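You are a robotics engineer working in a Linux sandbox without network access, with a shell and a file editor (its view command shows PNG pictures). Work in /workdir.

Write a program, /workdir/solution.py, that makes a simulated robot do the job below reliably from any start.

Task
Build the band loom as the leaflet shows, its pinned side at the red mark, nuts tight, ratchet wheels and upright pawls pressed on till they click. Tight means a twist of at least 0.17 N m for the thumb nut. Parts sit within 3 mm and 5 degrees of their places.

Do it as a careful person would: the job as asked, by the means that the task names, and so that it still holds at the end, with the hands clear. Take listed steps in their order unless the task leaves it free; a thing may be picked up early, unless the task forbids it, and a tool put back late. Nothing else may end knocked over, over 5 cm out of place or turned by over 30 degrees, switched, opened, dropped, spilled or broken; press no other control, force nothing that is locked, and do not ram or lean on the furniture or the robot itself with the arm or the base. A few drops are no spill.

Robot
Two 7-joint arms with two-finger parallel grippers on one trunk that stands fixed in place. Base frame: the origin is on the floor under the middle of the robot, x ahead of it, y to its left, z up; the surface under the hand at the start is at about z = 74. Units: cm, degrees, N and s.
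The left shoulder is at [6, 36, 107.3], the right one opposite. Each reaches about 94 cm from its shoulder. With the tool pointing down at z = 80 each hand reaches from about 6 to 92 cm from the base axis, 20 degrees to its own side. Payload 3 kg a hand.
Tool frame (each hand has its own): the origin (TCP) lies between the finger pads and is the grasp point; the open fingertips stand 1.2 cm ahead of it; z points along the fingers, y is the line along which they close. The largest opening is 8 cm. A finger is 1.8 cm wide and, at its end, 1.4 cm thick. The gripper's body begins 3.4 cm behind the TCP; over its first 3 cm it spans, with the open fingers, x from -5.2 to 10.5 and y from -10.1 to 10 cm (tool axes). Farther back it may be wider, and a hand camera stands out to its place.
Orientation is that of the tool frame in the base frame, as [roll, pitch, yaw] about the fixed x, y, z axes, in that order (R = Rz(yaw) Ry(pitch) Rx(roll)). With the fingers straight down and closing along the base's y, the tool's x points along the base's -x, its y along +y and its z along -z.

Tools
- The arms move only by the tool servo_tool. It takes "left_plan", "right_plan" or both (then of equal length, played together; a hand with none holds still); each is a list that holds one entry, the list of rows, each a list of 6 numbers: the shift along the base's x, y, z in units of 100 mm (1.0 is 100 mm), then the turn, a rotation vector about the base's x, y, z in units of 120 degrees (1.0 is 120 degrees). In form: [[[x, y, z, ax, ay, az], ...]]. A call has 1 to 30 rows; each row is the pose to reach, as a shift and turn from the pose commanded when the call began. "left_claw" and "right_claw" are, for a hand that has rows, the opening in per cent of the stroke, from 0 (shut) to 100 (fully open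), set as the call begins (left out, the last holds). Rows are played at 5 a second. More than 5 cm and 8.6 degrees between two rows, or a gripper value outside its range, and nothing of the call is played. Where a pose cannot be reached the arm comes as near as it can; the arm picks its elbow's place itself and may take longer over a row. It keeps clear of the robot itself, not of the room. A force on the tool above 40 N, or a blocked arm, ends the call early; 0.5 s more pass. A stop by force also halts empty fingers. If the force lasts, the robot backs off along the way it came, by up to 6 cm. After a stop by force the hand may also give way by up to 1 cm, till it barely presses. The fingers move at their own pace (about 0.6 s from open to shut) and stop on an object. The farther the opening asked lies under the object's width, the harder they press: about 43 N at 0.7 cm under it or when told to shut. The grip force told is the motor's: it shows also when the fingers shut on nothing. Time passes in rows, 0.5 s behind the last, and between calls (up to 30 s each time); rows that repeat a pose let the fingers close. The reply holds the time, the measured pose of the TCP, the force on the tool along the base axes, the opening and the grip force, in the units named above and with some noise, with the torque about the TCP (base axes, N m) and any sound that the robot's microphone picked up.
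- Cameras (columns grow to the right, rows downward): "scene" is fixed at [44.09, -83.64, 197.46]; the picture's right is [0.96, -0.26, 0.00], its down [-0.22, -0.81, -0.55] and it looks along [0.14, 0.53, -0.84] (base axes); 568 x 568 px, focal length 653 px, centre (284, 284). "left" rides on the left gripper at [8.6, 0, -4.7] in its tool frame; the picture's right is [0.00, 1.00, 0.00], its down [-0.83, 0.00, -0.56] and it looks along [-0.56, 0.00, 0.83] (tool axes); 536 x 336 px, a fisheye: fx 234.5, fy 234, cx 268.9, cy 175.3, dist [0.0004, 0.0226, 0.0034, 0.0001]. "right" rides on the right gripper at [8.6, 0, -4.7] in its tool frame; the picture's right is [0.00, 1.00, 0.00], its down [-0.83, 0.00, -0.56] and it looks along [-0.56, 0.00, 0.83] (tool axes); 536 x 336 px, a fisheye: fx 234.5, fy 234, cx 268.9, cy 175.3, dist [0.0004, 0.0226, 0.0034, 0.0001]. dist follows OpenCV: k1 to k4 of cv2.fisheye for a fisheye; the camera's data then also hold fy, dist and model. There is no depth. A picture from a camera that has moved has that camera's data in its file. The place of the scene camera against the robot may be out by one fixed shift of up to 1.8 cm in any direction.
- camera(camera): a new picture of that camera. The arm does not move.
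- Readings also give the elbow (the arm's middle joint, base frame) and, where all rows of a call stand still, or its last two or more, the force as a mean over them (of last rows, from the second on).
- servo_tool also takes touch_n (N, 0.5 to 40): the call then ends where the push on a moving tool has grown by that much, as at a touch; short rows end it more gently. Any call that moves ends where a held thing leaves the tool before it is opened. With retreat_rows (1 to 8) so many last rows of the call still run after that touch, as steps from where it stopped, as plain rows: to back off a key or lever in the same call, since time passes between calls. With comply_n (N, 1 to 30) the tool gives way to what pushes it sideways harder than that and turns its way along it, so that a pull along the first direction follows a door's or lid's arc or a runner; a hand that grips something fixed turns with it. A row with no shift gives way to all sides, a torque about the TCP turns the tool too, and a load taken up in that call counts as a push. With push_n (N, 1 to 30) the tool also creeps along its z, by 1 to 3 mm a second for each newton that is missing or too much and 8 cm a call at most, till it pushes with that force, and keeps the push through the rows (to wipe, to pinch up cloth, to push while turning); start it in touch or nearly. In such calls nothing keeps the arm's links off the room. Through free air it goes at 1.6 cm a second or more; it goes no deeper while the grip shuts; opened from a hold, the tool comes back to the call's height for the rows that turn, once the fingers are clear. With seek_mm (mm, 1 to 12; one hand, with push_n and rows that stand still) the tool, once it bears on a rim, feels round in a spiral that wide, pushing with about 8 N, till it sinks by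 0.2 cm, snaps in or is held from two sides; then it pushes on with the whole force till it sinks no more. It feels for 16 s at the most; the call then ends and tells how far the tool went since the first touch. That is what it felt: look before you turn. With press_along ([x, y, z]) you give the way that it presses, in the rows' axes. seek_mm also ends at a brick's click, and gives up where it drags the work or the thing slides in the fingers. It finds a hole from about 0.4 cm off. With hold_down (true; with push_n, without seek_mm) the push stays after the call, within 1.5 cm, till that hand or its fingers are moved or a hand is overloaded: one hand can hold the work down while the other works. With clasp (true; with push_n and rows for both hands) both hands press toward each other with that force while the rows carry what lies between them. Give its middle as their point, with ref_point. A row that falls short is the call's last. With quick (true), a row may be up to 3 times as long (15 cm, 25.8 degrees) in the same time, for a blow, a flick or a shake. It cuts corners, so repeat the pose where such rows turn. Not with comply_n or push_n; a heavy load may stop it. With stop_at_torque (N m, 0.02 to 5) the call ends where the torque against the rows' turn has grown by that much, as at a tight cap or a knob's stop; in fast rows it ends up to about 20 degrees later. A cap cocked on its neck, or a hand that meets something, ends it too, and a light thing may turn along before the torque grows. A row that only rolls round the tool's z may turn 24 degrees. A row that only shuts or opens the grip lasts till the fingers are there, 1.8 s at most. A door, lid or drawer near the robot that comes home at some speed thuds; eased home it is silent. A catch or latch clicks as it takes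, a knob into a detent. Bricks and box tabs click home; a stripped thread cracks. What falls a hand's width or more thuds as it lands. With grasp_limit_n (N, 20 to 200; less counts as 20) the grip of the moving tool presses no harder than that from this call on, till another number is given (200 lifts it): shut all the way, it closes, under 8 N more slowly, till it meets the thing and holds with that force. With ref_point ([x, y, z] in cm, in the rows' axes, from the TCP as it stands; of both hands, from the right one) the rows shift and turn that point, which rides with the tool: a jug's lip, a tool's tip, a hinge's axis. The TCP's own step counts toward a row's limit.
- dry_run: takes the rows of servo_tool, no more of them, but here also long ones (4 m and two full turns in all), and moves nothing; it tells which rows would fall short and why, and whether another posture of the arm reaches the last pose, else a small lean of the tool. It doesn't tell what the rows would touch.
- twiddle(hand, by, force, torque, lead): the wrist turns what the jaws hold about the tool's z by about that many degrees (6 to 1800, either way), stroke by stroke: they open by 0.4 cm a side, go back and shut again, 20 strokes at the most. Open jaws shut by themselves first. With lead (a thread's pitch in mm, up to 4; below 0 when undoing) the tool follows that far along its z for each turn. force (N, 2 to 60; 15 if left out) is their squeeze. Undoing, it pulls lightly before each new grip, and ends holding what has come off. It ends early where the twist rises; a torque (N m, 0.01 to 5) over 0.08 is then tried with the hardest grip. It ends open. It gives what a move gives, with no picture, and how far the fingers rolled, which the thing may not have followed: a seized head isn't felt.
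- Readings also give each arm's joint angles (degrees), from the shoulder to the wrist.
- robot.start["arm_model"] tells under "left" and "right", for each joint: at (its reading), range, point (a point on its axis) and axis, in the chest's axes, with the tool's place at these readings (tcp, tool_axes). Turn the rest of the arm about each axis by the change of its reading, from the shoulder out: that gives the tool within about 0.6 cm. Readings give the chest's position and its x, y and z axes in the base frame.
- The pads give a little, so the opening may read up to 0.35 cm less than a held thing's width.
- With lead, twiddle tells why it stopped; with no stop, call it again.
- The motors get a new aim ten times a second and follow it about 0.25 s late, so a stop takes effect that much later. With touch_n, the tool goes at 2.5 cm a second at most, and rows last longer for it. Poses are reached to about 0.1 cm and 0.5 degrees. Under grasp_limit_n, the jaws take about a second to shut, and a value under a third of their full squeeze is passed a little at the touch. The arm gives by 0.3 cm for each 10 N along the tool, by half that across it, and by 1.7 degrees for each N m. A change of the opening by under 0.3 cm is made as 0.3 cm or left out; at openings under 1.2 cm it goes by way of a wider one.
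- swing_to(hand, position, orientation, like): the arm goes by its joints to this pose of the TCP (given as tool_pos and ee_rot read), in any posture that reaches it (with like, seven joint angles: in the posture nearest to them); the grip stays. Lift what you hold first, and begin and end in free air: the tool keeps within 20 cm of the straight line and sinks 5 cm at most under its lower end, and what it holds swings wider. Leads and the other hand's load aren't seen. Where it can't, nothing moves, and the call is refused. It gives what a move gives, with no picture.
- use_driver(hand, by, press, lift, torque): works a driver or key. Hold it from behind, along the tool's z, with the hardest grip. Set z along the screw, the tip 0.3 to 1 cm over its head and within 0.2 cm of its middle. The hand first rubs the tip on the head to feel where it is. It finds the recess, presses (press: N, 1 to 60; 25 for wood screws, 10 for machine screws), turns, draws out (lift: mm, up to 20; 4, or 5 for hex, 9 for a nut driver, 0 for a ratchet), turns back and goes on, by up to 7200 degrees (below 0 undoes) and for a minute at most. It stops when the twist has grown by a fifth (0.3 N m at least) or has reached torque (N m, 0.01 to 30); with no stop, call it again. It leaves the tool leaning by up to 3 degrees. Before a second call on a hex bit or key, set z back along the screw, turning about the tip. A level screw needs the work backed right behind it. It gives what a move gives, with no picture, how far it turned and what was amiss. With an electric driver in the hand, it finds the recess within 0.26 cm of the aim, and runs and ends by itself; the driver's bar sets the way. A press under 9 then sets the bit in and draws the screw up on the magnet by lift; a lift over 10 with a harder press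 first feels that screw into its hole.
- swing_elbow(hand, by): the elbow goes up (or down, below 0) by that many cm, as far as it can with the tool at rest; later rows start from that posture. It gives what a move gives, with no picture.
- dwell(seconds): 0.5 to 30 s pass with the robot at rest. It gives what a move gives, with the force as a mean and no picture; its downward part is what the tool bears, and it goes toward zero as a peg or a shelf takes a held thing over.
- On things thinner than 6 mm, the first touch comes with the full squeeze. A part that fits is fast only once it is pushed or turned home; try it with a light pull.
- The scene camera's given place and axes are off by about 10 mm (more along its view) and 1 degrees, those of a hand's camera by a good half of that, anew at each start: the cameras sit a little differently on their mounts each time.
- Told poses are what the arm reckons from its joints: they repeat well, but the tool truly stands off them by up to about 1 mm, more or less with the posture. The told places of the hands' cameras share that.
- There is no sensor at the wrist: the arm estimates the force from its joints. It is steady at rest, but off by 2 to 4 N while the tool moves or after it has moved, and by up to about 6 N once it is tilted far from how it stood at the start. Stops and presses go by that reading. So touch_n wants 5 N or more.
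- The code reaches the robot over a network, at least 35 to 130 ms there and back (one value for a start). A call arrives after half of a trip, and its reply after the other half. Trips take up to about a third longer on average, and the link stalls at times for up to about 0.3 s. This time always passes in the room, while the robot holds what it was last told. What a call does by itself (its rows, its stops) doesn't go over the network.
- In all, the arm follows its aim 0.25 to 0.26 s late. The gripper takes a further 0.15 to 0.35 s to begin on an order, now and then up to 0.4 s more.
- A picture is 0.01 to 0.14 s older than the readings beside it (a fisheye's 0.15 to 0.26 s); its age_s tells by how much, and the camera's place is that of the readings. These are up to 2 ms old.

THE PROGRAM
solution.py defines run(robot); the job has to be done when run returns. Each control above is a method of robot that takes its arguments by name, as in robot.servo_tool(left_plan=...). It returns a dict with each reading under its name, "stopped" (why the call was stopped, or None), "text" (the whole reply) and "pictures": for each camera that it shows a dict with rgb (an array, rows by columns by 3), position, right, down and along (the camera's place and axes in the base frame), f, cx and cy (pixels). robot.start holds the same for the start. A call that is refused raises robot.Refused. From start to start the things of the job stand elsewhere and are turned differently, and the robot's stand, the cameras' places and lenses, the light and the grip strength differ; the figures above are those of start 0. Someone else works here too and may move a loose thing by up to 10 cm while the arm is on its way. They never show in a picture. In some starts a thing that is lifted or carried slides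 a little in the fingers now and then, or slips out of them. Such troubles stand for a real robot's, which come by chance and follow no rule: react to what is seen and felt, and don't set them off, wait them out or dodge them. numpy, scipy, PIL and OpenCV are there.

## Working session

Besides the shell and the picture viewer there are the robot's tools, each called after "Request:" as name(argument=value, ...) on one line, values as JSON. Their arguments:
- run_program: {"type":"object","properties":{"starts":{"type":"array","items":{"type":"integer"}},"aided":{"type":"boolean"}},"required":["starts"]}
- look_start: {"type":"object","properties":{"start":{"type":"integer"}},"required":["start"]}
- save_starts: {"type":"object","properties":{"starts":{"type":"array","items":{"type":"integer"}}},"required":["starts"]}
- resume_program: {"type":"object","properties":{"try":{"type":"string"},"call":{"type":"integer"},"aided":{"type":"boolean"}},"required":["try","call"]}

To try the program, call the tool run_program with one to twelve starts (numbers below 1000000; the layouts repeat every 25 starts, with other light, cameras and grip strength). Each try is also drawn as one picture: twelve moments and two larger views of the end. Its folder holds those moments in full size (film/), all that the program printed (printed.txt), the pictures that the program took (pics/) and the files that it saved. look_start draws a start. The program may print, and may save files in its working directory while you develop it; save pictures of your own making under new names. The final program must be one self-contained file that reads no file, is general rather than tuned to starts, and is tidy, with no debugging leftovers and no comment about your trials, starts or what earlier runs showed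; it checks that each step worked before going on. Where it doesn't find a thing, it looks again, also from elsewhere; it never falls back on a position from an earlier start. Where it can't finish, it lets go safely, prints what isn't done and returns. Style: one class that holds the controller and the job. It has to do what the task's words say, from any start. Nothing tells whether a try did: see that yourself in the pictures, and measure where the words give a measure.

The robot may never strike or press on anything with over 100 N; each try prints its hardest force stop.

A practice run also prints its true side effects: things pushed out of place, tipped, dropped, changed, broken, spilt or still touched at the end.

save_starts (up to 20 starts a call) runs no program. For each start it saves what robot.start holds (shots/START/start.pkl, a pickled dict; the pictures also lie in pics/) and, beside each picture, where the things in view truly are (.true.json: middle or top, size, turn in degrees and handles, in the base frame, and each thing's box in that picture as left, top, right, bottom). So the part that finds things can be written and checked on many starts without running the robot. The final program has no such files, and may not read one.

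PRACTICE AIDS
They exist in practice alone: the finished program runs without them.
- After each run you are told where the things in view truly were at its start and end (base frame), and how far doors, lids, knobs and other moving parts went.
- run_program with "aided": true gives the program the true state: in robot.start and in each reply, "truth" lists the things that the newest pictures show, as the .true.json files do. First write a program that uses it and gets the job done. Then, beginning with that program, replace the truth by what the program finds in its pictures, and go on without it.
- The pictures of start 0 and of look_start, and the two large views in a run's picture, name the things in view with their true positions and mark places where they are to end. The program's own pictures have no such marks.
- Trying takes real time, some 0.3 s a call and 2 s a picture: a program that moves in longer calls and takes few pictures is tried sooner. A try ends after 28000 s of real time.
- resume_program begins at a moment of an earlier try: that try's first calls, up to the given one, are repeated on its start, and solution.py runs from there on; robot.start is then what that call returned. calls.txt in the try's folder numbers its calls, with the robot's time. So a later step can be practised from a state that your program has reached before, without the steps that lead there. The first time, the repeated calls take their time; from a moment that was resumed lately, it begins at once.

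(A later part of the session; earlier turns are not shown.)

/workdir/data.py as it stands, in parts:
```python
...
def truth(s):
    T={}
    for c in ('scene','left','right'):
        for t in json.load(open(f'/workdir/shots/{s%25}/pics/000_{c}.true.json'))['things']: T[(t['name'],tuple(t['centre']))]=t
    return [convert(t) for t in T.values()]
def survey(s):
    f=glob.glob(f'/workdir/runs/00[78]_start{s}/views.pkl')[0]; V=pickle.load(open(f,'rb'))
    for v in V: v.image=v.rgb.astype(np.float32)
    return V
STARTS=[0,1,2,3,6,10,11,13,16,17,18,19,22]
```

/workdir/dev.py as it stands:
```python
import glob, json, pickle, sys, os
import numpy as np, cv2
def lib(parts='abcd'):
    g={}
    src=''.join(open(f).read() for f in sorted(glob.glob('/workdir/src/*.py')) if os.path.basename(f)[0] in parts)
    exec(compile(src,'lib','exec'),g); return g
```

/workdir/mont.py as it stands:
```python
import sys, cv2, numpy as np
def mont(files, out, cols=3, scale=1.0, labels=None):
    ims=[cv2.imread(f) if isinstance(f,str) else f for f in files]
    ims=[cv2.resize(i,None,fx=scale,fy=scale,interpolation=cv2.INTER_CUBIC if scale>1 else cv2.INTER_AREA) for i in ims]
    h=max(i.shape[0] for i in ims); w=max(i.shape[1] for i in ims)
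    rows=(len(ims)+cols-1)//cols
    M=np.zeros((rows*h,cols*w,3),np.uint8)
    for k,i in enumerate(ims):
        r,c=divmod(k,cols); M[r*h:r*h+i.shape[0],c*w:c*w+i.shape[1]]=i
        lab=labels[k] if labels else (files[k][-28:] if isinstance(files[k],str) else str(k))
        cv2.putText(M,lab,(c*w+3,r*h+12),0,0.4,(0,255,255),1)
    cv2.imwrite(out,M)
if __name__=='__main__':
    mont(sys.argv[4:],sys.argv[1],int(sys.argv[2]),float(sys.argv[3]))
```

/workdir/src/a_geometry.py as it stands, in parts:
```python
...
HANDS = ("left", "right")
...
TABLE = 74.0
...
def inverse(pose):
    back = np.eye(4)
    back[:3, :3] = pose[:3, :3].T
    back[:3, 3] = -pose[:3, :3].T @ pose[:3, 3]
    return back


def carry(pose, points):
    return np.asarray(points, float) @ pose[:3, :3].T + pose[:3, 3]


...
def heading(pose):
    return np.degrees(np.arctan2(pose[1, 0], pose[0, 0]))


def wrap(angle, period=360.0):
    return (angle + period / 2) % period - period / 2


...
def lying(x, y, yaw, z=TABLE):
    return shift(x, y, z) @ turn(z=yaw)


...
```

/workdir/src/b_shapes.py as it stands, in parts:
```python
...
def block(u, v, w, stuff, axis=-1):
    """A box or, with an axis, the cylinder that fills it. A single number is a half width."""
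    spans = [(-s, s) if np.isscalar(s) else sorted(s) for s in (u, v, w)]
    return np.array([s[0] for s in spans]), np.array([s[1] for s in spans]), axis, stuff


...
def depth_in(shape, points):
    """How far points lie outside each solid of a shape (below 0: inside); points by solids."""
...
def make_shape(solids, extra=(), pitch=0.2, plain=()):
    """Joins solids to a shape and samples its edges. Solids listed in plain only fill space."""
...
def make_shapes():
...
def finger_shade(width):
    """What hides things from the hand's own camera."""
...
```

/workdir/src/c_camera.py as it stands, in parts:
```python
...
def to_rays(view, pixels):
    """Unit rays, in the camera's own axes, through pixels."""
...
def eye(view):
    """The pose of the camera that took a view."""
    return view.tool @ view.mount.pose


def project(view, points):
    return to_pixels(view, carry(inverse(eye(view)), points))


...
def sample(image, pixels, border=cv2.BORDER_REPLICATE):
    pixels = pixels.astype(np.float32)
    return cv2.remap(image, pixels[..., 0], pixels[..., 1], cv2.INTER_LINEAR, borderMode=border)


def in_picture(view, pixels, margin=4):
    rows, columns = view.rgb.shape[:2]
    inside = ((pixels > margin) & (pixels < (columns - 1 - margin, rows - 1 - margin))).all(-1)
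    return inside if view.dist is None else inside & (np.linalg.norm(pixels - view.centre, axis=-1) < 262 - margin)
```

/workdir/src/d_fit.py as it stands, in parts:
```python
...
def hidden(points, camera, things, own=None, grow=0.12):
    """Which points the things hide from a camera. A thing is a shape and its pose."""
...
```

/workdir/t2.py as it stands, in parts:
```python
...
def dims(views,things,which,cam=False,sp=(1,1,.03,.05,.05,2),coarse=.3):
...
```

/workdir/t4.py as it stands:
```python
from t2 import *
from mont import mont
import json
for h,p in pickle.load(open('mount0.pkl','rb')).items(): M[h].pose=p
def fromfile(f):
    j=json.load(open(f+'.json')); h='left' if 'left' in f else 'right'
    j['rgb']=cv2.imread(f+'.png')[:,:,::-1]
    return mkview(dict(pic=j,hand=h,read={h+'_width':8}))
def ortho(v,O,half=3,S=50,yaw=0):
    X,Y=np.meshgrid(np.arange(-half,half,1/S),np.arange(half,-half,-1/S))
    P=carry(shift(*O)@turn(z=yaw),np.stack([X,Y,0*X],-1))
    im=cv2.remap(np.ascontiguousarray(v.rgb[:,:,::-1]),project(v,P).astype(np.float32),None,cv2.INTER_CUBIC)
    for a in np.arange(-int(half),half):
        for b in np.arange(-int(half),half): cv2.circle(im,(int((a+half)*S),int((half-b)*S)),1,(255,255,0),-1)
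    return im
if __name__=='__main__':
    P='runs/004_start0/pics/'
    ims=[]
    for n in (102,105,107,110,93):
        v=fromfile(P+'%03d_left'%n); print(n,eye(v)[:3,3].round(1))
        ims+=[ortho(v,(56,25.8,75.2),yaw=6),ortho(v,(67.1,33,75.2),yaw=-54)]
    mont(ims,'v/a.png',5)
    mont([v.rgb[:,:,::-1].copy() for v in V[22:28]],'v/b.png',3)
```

```bash
cd /workdir; cat > src/e_find.py <<'E'

# ---------------------------------------------------------------- finding things by colour

# Means and spreads of log red/green, log blue/green and log brightness, all against the table's colour.
TINTS = {"table": ((0.0, 0.0, -0.1), (0.06, 0.06, 0.35)), "brown": ((0.41, -0.08, -0.15), (0.08, 0.07, 0.3)),
         "red": ((1.25, 0.1, 0.25), (0.3, 0.1, 0.35)), "orange": ((0.6, -0.24, 0.0), (0.09, 0.09, 0.35)),
         "blue": ((-0.45, 0.72, 0.05), (0.17, 0.17, 0.35)), "pale": ((0.29, -0.22, 0.3), (0.06, 0.08, 0.3)),
         "teal": ((-0.5, 0.12, -0.4), (0.2, 0.07, 0.35)), "black": ((0.12, 0.1, -1.1), (0.09, 0.09, 0.3)),
         "grey": ((0.13, 0.1, 0.2), (0.05, 0.05, 0.35)), "brass": ((0.34, -0.78, 0.25), (0.12, 0.18, 0.45))}
CELL = 0.3
# The height at which each kind is looked for, its share of a full turn that looks different, and its main colour.
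LOOKS = {"base": (1.9, 360, "brown"), "plain": (8.0, 180, "pale"), "heddle": (11.0, 180, "teal"),
         "warp": (0.5, 180, "red"), "cloth": (0.5, 180, "blue"), "rail": (1.0, 180, "brown"),
         "roller": (0.2, 180, "orange"), "board": (4.6, 180, "orange"), "wheel": (0.6, 1, "black"),
         "pawl": (0.9, 360, "red"), "nut": (0.9, 1, "brass")}
LOOKS["pinned"] = LOOKS["plain"]


def level_grid(box, height, cell=CELL):
    x, y = np.meshgrid(np.arange(box[0], box[1], cell), np.arange(box[2], box[3], cell))
    return np.stack([x, y, np.full_like(x, height)], -1)


def table_colour(views):
    colours = []
    for view in views:
        pixels = project(view, level_grid((58, 95, -65, 65), TABLE, 1.0))
        colours.append(sample(view.image, pixels)[in_picture(view, pixels)] + 1)
    colours = np.concatenate(colours)
    green = colours[:, 1] / colours[:, 0]
    return np.median(colours[(green > np.percentile(green, 50)) & (green < np.percentile(green, 90))], axis=0)


def tints(view):
    """For each named colour, how likely each pixel is to show it."""
    if not hasattr(view, "tints"):
        log = np.log((cv2.GaussianBlur(view.image, (3, 3), 0.7) + 1) / view.mount.table)
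        traits = np.stack([log[..., 0] - log[..., 1], log[..., 2] - log[..., 1], log.max(2)], -1)
        odds = {name: (1 + (((traits - mean) / spread) ** 2).sum(2) / 6) ** -4 for name, (mean, spread) in TINTS.items()}
        total = sum(odds.values()) + 0.003
        view.tints = {name: (value / total).astype(np.float32) for name, value in odds.items()}
    return view.tints


def unexplained(view, things):
    """A mask of the pixels that show none of the things."""
    rows, columns = view.rgb.shape[:2]
    pixels = np.stack(np.meshgrid(np.arange(1, columns, 3), np.arange(1, rows, 3)), -1)
    camera = eye(view)
    far = carry(camera, 150 * to_rays(view, pixels.reshape(-1, 2)))
    free = in_picture(view, pixels) & ~hidden(far, camera[:3, 3], things).reshape(pixels.shape[:2])
    return cv2.resize(free.astype(np.float32), (columns, rows))


def plan_of(views, masks, grid, stuffs):
    """For each colour, how well the views agree that it is found at the points of a grid."""
    sums, total = dict.fromkeys(stuffs, 0.0), 0.1
    for view, mask in zip(views, masks):
        pixels = project(view, grid)
        weight = sample(mask, pixels, cv2.BORDER_CONSTANT) * np.minimum(1, 35 / np.linalg.norm(grid - eye(view)[:3, 3], axis=2)) ** 3
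        total = total + weight
        for stuff in stuffs:
            sums[stuff] = sums[stuff] + weight * sample(tints(view)[stuff], pixels)
    return {stuff: (value / total).astype(np.float32) for stuff, value in sums.items()}


def candidates(views, things, kind, shape, level, box, count):
    """The best few places of a kind, its origin at a given level, among what the things leave unexplained."""
    height, period, main = LOOKS[kind]
    size = np.ceil((np.hypot(*np.maximum(shape.high, -shape.low)[:2]) + 1.2) / CELL) * CELL
    patch = level_grid((-size, size + CELL / 2, -size, size + CELL / 2), height)
    depth = depth_in(shape, patch.reshape(-1, 3)).reshape(patch.shape[:2] + (-1,))
    inside, stuff = depth.min(2) < 0.02, shape.stuff[depth.argmin(2)]
    away = cv2.distanceTransform((~inside).astype(np.uint8), cv2.DIST_L2, 3) * CELL
    stuffs = [s for s in TINTS if (inside & (stuff == s)).sum() > 8]
    stencils = {s: (inside & (stuff == s)) / (inside & (stuff == s)).sum() / len(stuffs) for s in stuffs}
    stencils[main] = stencils[main] - 0.6 * ((away > 0.4) & (away < 1.3)) / ((away > 0.4) & (away < 1.3)).sum()
    grid = level_grid(box, level + height)
    masks = [unexplained(view, things + [(finger_shade(view.width), view.tool)]) for view in views]
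    plans = plan_of(views, masks, grid, stuffs)
    yaws = np.arange(0, period, np.clip(40 / size, 2.5, 10))
    merit = np.zeros((len(yaws),) + grid.shape[:2], np.float32)
    for k, yaw in enumerate(yaws):
        twist = cv2.getRotationMatrix2D((len(patch) // 2,) * 2, -float(yaw), 1)
        for s in stuffs:
            merit[k] += cv2.filter2D(plans[s], -1, cv2.warpAffine(stencils[s], twist, patch.shape[:2]), borderType=cv2.BORDER_CONSTANT)
    found = []
    for _ in range(count):
        k, row, column = np.unravel_index(merit.argmax(), merit.shape)
        pose = lying(*grid[row, column, :2], yaws[k], level)
        found.append((float(merit[k, row, column]), pose))
        local = carry(inverse(pose), grid)[..., :2]
        merit[:, ((local > shape.low[:2] - 1.5) & (local < shape.high[:2] + 1.5)).all(2)] = -1
    return found
E
cat > t9.py <<'E'
from data import *
S=make_shapes()
LEV={'base':74,'plain':75.8,'heddle':74.4,'warp':76.95,'cloth':76.95,'rail':74,'roller':76.95,'board':74.4,'wheel':74,'pawl':74,'nut':74}
N={'plain':2,'rail':2,'roller':2,'board':2,'wheel':2,'pawl':2,'nut':4}
for s in STARTS[:int(sys.argv[1])]:
    V=survey(s); T=truth(s); t0=time.time()
    for h in HANDS:
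        vs=[v for v in V if v.hand==h]; vs[0].mount.table=table_colour(vs)
    things=[]; txt=''
    for k in LEV:
        n=N.get(k,1)
        C=candidates(V,things,k,S[k],LEV[k],(48,99,-76,70),n+1)
        txt+=' '+k+':'
        for sc,p in C[:n]:
            tt=[q for kk,q in T if kk==k or (k=='plain' and kk=='pinned')]
            if tt:
                q=min(tt,key=lambda q:np.linalg.norm((q-p)[:3,3])); d=np.linalg.norm((q-p)[:3,3]); a=wrap(heading(p)-heading(q),LOOKS[k][1])
                txt+='%.2f(%.1f,%.0f)'%(sc,d,a)
            else: txt+='%.2f,'%sc
            things.append((S[k],p))
        txt+='/%.2f'%C[n][0]
    print(s,'%.0fs'%(time.time()-t0),txt)
E
python3 t9.py 13
```

```text
0 6s  base:0.49(0.7,0)/0.20 plain:0.54(0.6,-0)0.47(0.7,-0)/0.43 heddle:0.53(1.5,16)/0.50 warp:0.34(91.3,-82)/0.30 cloth:0.54(0.3,-1)/0.31 rail:0.40(0.8,-1)0.32(1.0,-2)/0.23 roller:0.51(0.1,-1)0.50(0.6,-1)/0.35 board:0.33(0.5,2)0.29(0.5,2)/0.25 wheel:0.62(1.0,0)0.58(1.1,0)/0.23 pawl:0.60(0.3,3)0.59(0.4,-2)/0.42 nut:0.60,0.51,0.50,0.46,/0.20
1 6s  base:0.71(0.1,0)/0.41 plain:0.41(0.8,-1)0.41(38.2,-89)/0.39 heddle:0.54(0.6,-4)/0.39 warp:0.36(50.5,-3)/0.34 cloth:0.52(0.2,5)/0.36 rail:0.67(0.4,0)0.65(0.2,1)/0.32 roller:0.35(0.4,3)0.35(0.3,3)/0.20 board:0.32(1.0,-4)0.27(30.3,-74)/0.25 wheel:0.73(0.5,0)0.72(0.4,0)/0.30 pawl:0.63(0.6,-3)0.49(0.8,-5)/0.28 nut:0.64,0.61,0.60,0.60,/0.12
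2 6s  base:0.49(0.6,2)/0.24 plain:0.48(0.6,0)0.46(0.6,0)/0.41 heddle:0.51(1.0,-10)/0.51 warp:0.26(93.4,-83)/0.25 cloth:0.45(0.3,3)/0.26 rail:0.30(0.6,-0)0.30(1.0,0)/0.25 roller:0.38(0.2,4)0.36(81.1,-8)/0.34 board:0.48(81.2,11)0.33(86.0,11)/0.33 wheel:0.57(1.2,0)0.54(1.1,0)/0.22 pawl:0.65(0.5,8)0.56(0.1,6)/0.36 nut:0.46,0.40,0.35,0.34,/0.20
3 5s  base:0.75(0.4,0)/0.41 plain:0.47(0.5,0)0.47(0.6,0)/0.35 heddle:0.52(3.4,-73)/0.52 warp:0.28(101.2,85)/0.26 cloth:0.45(0.6,0)/0.26 rail:0.61(0.4,0)0.57(0.5,0)/0.27 roller:0.31(81.6,-25)0.31(86.2,-25)/0.30 board:0.55(0.3,-3)0.30(81.5,25)/0.29 wheel:0.61(1.3,-0)0.57(1.0,0)/0.19 pawl:0.65(0.1,-2)0.60(0.1,-2)/0.29 nut:0.48,0.48,0.48,0.46,/0.24
6 6s  base:0.57(0.1,1)/0.31 plain:0.54(0.3,-0)0.52(0.1,1)/0.38 heddle:0.53(0.9,-20)/0.49 warp:0.30(96.2,-83)/0.27 cloth:0.49(0.1,-2)/0.28 rail:0.45(0.6,0)0.41(0.4,1)/0.20 roller:0.57(86.1,-19)0.54(81.7,-19)/0.52 board:0.56(87.0,22)0.52(82.2,22)/0.33 wheel:0.60(0.7,-0)0.58(0.9,0)/0.21 pawl:0.76(0.4,-6)0.70(0.2,-8)/0.32 nut:0.58,0.55,0.54,0.54,/0.25
10 6s  base:0.79(0.3,0)/0.42 plain:0.57(0.2,1)0.55(0.1,-0)/0.39 heddle:0.51(1.3,20)/0.50 warp:0.35(0.0,1)/0.31 cloth:0.63(0.1,-1)/0.32 rail:0.66(0.1,0)0.64(0.1,-0)/0.31 roller:0.64(0.1,-1)0.64(0.3,-1)/0.47 board:0.64(0.2,-1)0.53(0.2,-1)/0.30 wheel:0.81(0.3,0)0.81(0.3,0)/0.25 pawl:0.84(0.1,3)0.82(0.3,3)/0.29 nut:0.79,0.79,0.79,0.78,/0.18
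11 6s  base:0.63(0.2,-0)/0.30 plain:0.45(1.6,-1)0.45(31.0,90)/0.42 heddle:0.49(0.8,-3)/0.44 warp:0.39(46.7,1)/0.38 cloth:0.45(0.4,-1)/0.41 rail:0.59(0.7,-0)0.57(0.5,-2)/0.27 roller:0.42(76.6,-27)0.40(80.9,-27)/0.34 board:0.35(70.5,25)0.26(0.8,4)/0.22 wheel:0.64(0.3,0)0.56(0.1,0)/0.31 pawl:0.69(0.5,2)0.47(0.8,3)/0.33 nut:0.59,0.58,0.54,0.50,/0.23
13 5s  base:0.55(0.1,0)/0.23 plain:0.51(0.1,0)0.50(0.5,-1)/0.43 heddle:0.52(0.9,13)/0.46 warp:0.32(91.0,-70)/0.30 cloth:0.49(0.3,1)/0.31 rail:0.44(0.4,-2)0.36(0.3,1)/0.22 roller:0.55(78.8,18)0.52(74.1,18)/0.30 board:0.55(0.2,-1)0.47(0.3,-1)/0.33 wheel:0.63(0.6,0)0.62(0.4,0)/0.25 pawl:0.82(0.2,0)0.78(0.2,4)/0.33 nut:0.49,0.45,0.44,0.38,/0.22
16 6s  base:0.48(0.0,1)/0.20 plain:0.51(0.6,0)0.48(0.6,0)/0.35 heddle:0.53(2.8,79)/0.50 warp:0.28(87.4,88)/0.27 cloth:0.50(0.1,3)/0.27 rail:0.33(0.4,-1)0.27(0.4,-2)/0.22 roller:0.44(0.2,7)0.43(0.5,7)/0.33 board:0.48(0.2,-3)0.47(0.5,-3)/0.29 wheel:0.62(0.8,0)0.57(0.8,0)/0.26 pawl:0.74(0.2,4)0.54(0.1,-10)/0.36 nut:0.57,0.53,0.45,0.40,/0.19
17 6s  base:0.48(0.4,0)/0.28 plain:0.44(0.7,-2)0.41(0.6,-2)/0.41 heddle:0.52(0.5,-1)/0.39 warp:0.32(90.0,67)/0.30 cloth:0.35(0.7,1)/0.30 rail:0.46(0.1,-2)0.42(0.1,-1)/0.23 roller:0.30(78.0,9)0.29(82.3,3)/0.27 board:0.67(0.3,-1)0.56(0.1,-1)/0.32 wheel:0.46(1.0,-0)0.45(1.1,0)/0.21 pawl:0.58(0.2,-1)0.58(0.1,2)/0.39 nut:0.42,0.39,0.37,0.33,/0.20
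18 6s  base:0.68(0.4,1)/0.32 plain:0.44(31.3,-89)0.43(0.4,0)/0.42 heddle:0.57(0.9,2)/0.44 warp:0.37(50.5,-4)/0.36 cloth:0.53(0.2,-1)/0.38 rail:0.53(0.2,-1)0.51(0.6,-0)/0.26 roller:0.40(0.1,-0)0.40(0.1,-0)/0.37 board:0.48(0.4,2)0.48(0.2,2)/0.19 wheel:0.64(0.6,0)0.61(0.6,0)/0.23 pawl:0.75(0.3,5)0.74(0.3,-1)/0.29 nut:0.55,0.55,0.53,0.52,/0.20
19 6s  base:0.56(0.6,1)/0.17 plain:0.45(43.3,-89)0.42(0.6,-1)/0.41 heddle:0.55(4.0,78)/0.54 warp:0.34(45.3,2)/0.33 cloth:0.50(0.3,0)/0.35 rail:0.45(1.1,-0)0.30(0.9,-0)/0.24 roller:0.44(0.2,3)0.40(0.3,3)/0.26 board:0.32(34.2,-11)0.28(32.2,-11)/0.27 wheel:0.67(0.3,0)0.59(0.3,0)/0.21 pawl:0.62(1.1,6)0.43(1.3,2)/0.39 nut:0.50,0.47,0.45,0.44,/0.19
22 6s  base:0.68(0.4,-0)/0.37 plain:0.56(0.5,0)0.54(0.5,0)/0.44 heddle:0.55(0.9,-3)/0.48 warp:0.35(94.6,-88)/0.31 cloth:0.56(0.3,-2)/0.33 rail:0.49(0.1,0)0.46(0.2,-2)/0.25 roller:0.48(0.2,-1)0.48(0.2,-1)/0.47 board:0.53(0.5,-3)0.50(0.4,-3)/0.31 wheel:0.73(0.4,0)0.72(0.3,0)/0.38 pawl:0.76(0.4,3)0.73(0.1,-0)/0.27 nut:0.68,0.68,0.68,0.62,/0.22
```

```bash
cd /workdir; cat > t10.py <<'E'
from data import *
for s in STARTS:
    T=truth(s); g=lambda k:[p for kk,p in T if kk==k]
    f=lambda a,b:'%s y%.0f'%((inverse(a)@b)[:2,3].round(2),heading(inverse(a)@b))
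    h=g('heddle')[0]; w=g('warp')[0]
    print(s,'plain',f(g('pinned')[0],g('plain')[0]),'| boards',[f(h,b) for b in g('board')],'| cradle',[f(w,b) for b in g('cloth')+g('roller')])
E
python3 t10.py
cat > t11.py <<'E'
from t4 import *
ims=[ortho(v,(77.8,33.8,75.6),9,25,-91) for v in V[43:47]]+[ortho(v,(72.35,14.8,75.6),13,17.3,-1) for v in V[36:40]]
mont(ims,'v/a.png',4)
E
python3 t11.py
```

```text
0 plain [-0.02  6.05] y-180 | boards ['[-9.7   0.03] y0', '[-5.    0.01] y0'] | cradle ['[6.05 0.04] y0', '[12.02 -0.07] y0', '[17.07 -0.07] y0']
1 plain [0.1  5.95] y180 | boards ['[-9.68  0.03] y-0', '[-5.    0.02] y-0'] | cradle ['[6. 0.] y0', '[12.   -0.15] y0', '[17.   -0.25] y0']
2 plain [0.05 5.97] y180 | boards ['[-9.71 -0.04] y0', '[-5.   -0.06] y0'] | cradle ['[ 5.95 -0.08] y-0', '[12.02 -0.18] y-0', '[16.96 -0.18] y-0']
3 plain [0.07 5.97] y-180 | boards ['[-9.68 -0.14] y0', '[-5.   -0.06] y0'] | cradle ['[ 5.92 -0.02] y-0', '[11.99 -0.19] y-0', '[16.92 -0.12] y-0']
6 plain [-0.01  5.95] y-180 | boards ['[-9.71 -0.06] y0', '[-5.05 -0.08] y0'] | cradle ['[6.04 0.04] y-0', '[12.01 -0.08] y-0', '[17.04 -0.07] y-0']
10 plain [-0.01  5.95] y-180 | boards ['[-9.71 -0.06] y0', '[-5.   -0.03] y0'] | cradle ['[ 5.97 -0.07] y0', '[11.94 -0.18] y0', '[16.99 -0.18] y0']
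11 plain [0.01 5.95] y180 | boards ['[-9.67  0.07] y-0', '[-4.97  0.09] y-0'] | cradle ['[ 6. -0.] y0', '[12.01 -0.16] y0', '[17.01 -0.25] y0']
13 plain [0.   5.95] y180 | boards ['[-9.71 -0.06] y0', '[-5.   -0.03] y0'] | cradle ['[5.99 0.05] y-0', '[ 1.202e+01 -1.000e-02] y-0', '[16.99 -0.03] y-0']
16 plain [0.   6.05] y-180 | boards ['[-9.69 -0.05] y-0', '[-5.   -0.05] y-0'] | cradle ['[ 6.   -0.01] y0', '[12.03 -0.17] y0', '[17.03 -0.24] y0']
17 plain [-0.  6.] y-180 | boards ['[-9.67  0.04] y0', '[-4.97 -0.02] y0'] | cradle ['[ 5.96 -0.03] y-0', '[11.97 -0.18] y-0', '[16.99 -0.14] y-0']
18 plain [0.   5.95] y180 | boards ['[-9.63  0.07] y0', '[-4.92  0.01] y0'] | cradle ['[6.01 0.01] y0', '[11.98 -0.02] y0', '[16.98  0.04] y0']
19 plain [0.   5.95] y180 | boards ['[-9.71  0.02] y0', '[-5.    0.04] y0'] | cradle ['[6. 0.] y0', '[12.   -0.15] y0', '[17.   -0.15] y0']
22 plain [0.   5.95] y180 | boards ['[-9.68  0.05] y-0', '[-4.98  0.04] y-0'] | cradle ['[5.9  0.01] y-0', '[11.98 -0.03] y-0', '[16.99 -0.06] y-0']
```

View /workdir/v/a.png

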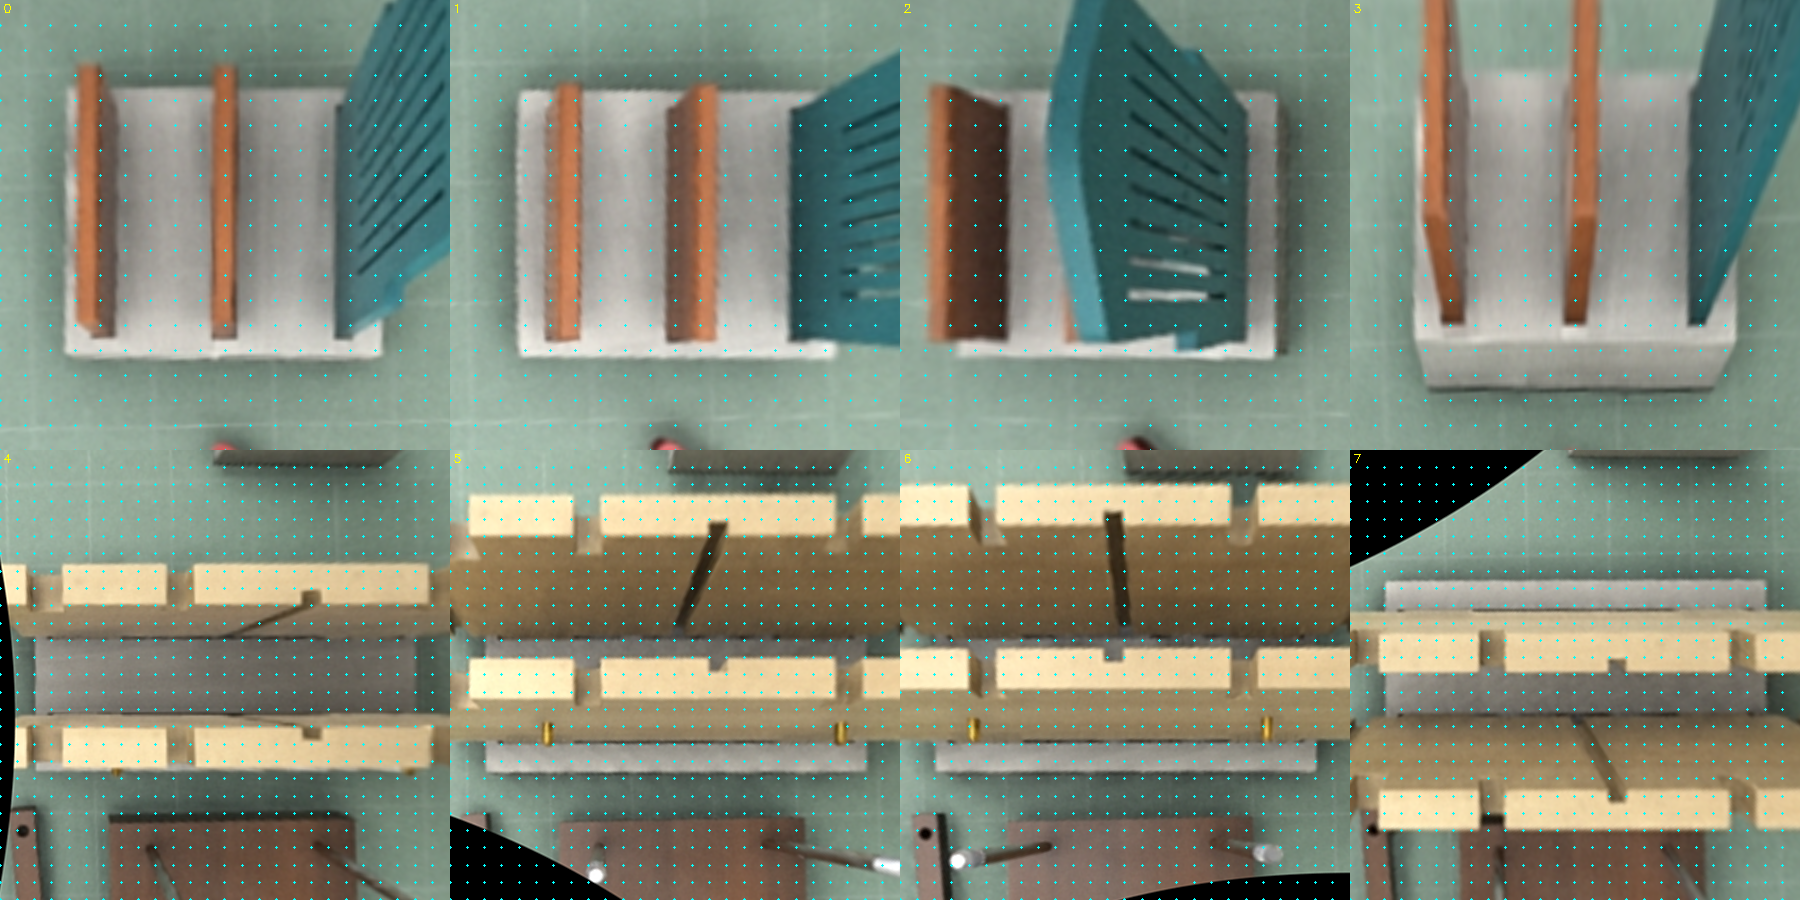

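```bash
cd /workdir; cat > t12.py <<'E'
from t4 import *
pan=[(S['pinned'],lying(72.3,11.75,-1,75.8)),(S['plain'],lying(72.4,17.8,179,75.8))]
rack=make_shape([block(6.15, 5.15, (0.2, 2.4), "grey")], pitch=0.3)
bo=[(S['heddle'],lying(77.7,28.9,-91,74.4)),(S['board'],lying(77.8,33.9,-91,74.4)),(S['board'],lying(77.9,38.6,-91,74.4)),(rack,lying(77.8,33.8,-91))]
for k in (3,0,1,2,3): bo[k]=(bo[k][0],dims(V[43:47]+V[36:40],bo+pan,k,sp=(1,1,.03,.3,2,2) if k<3 else (1,1,.01,.01,.01,2)))
E
python3 t12.py; mkdir -p old; cp -r src old/src1
```

```text
pose [77.767 33.844 73.998] -91.35 share 0.95 rms 0.27 polarity 0.42 []
   u6.15>6.245(12) | v5.15>5.262(13) | w0.2>0.251(24) | w2.4>2.194(19)
pose [77.635 29.173 74.451] -91.41 share 0.94 rms 0.23 polarity -0.142 []
   u0.3>0.296(9) | v3.85>3.863(14) | v4.45>4.467(15) | w8.3>8.303(31)
pose [77.726 33.937 74.402] -91.47 share 0.91 rms 0.24 polarity 0.217 []
   u0.4>0.344(9) | v4.45>4.426(33) | w5>5.021(40)
pose [77.877 38.505 74.393] -91.49 share 0.94 rms 0.27 polarity 0.297 []
   u0.4>0.325(8) | v4.45>4.410(28) | w5>4.977(43)
pose [77.768 33.845 73.997] -91.35 share 0.95 rms 0.27 polarity 0.413 []
   u6.15>6.244(12) | v5.15>5.261(13) | w0.2>0.254(24) | w2.4>2.195(19)
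```

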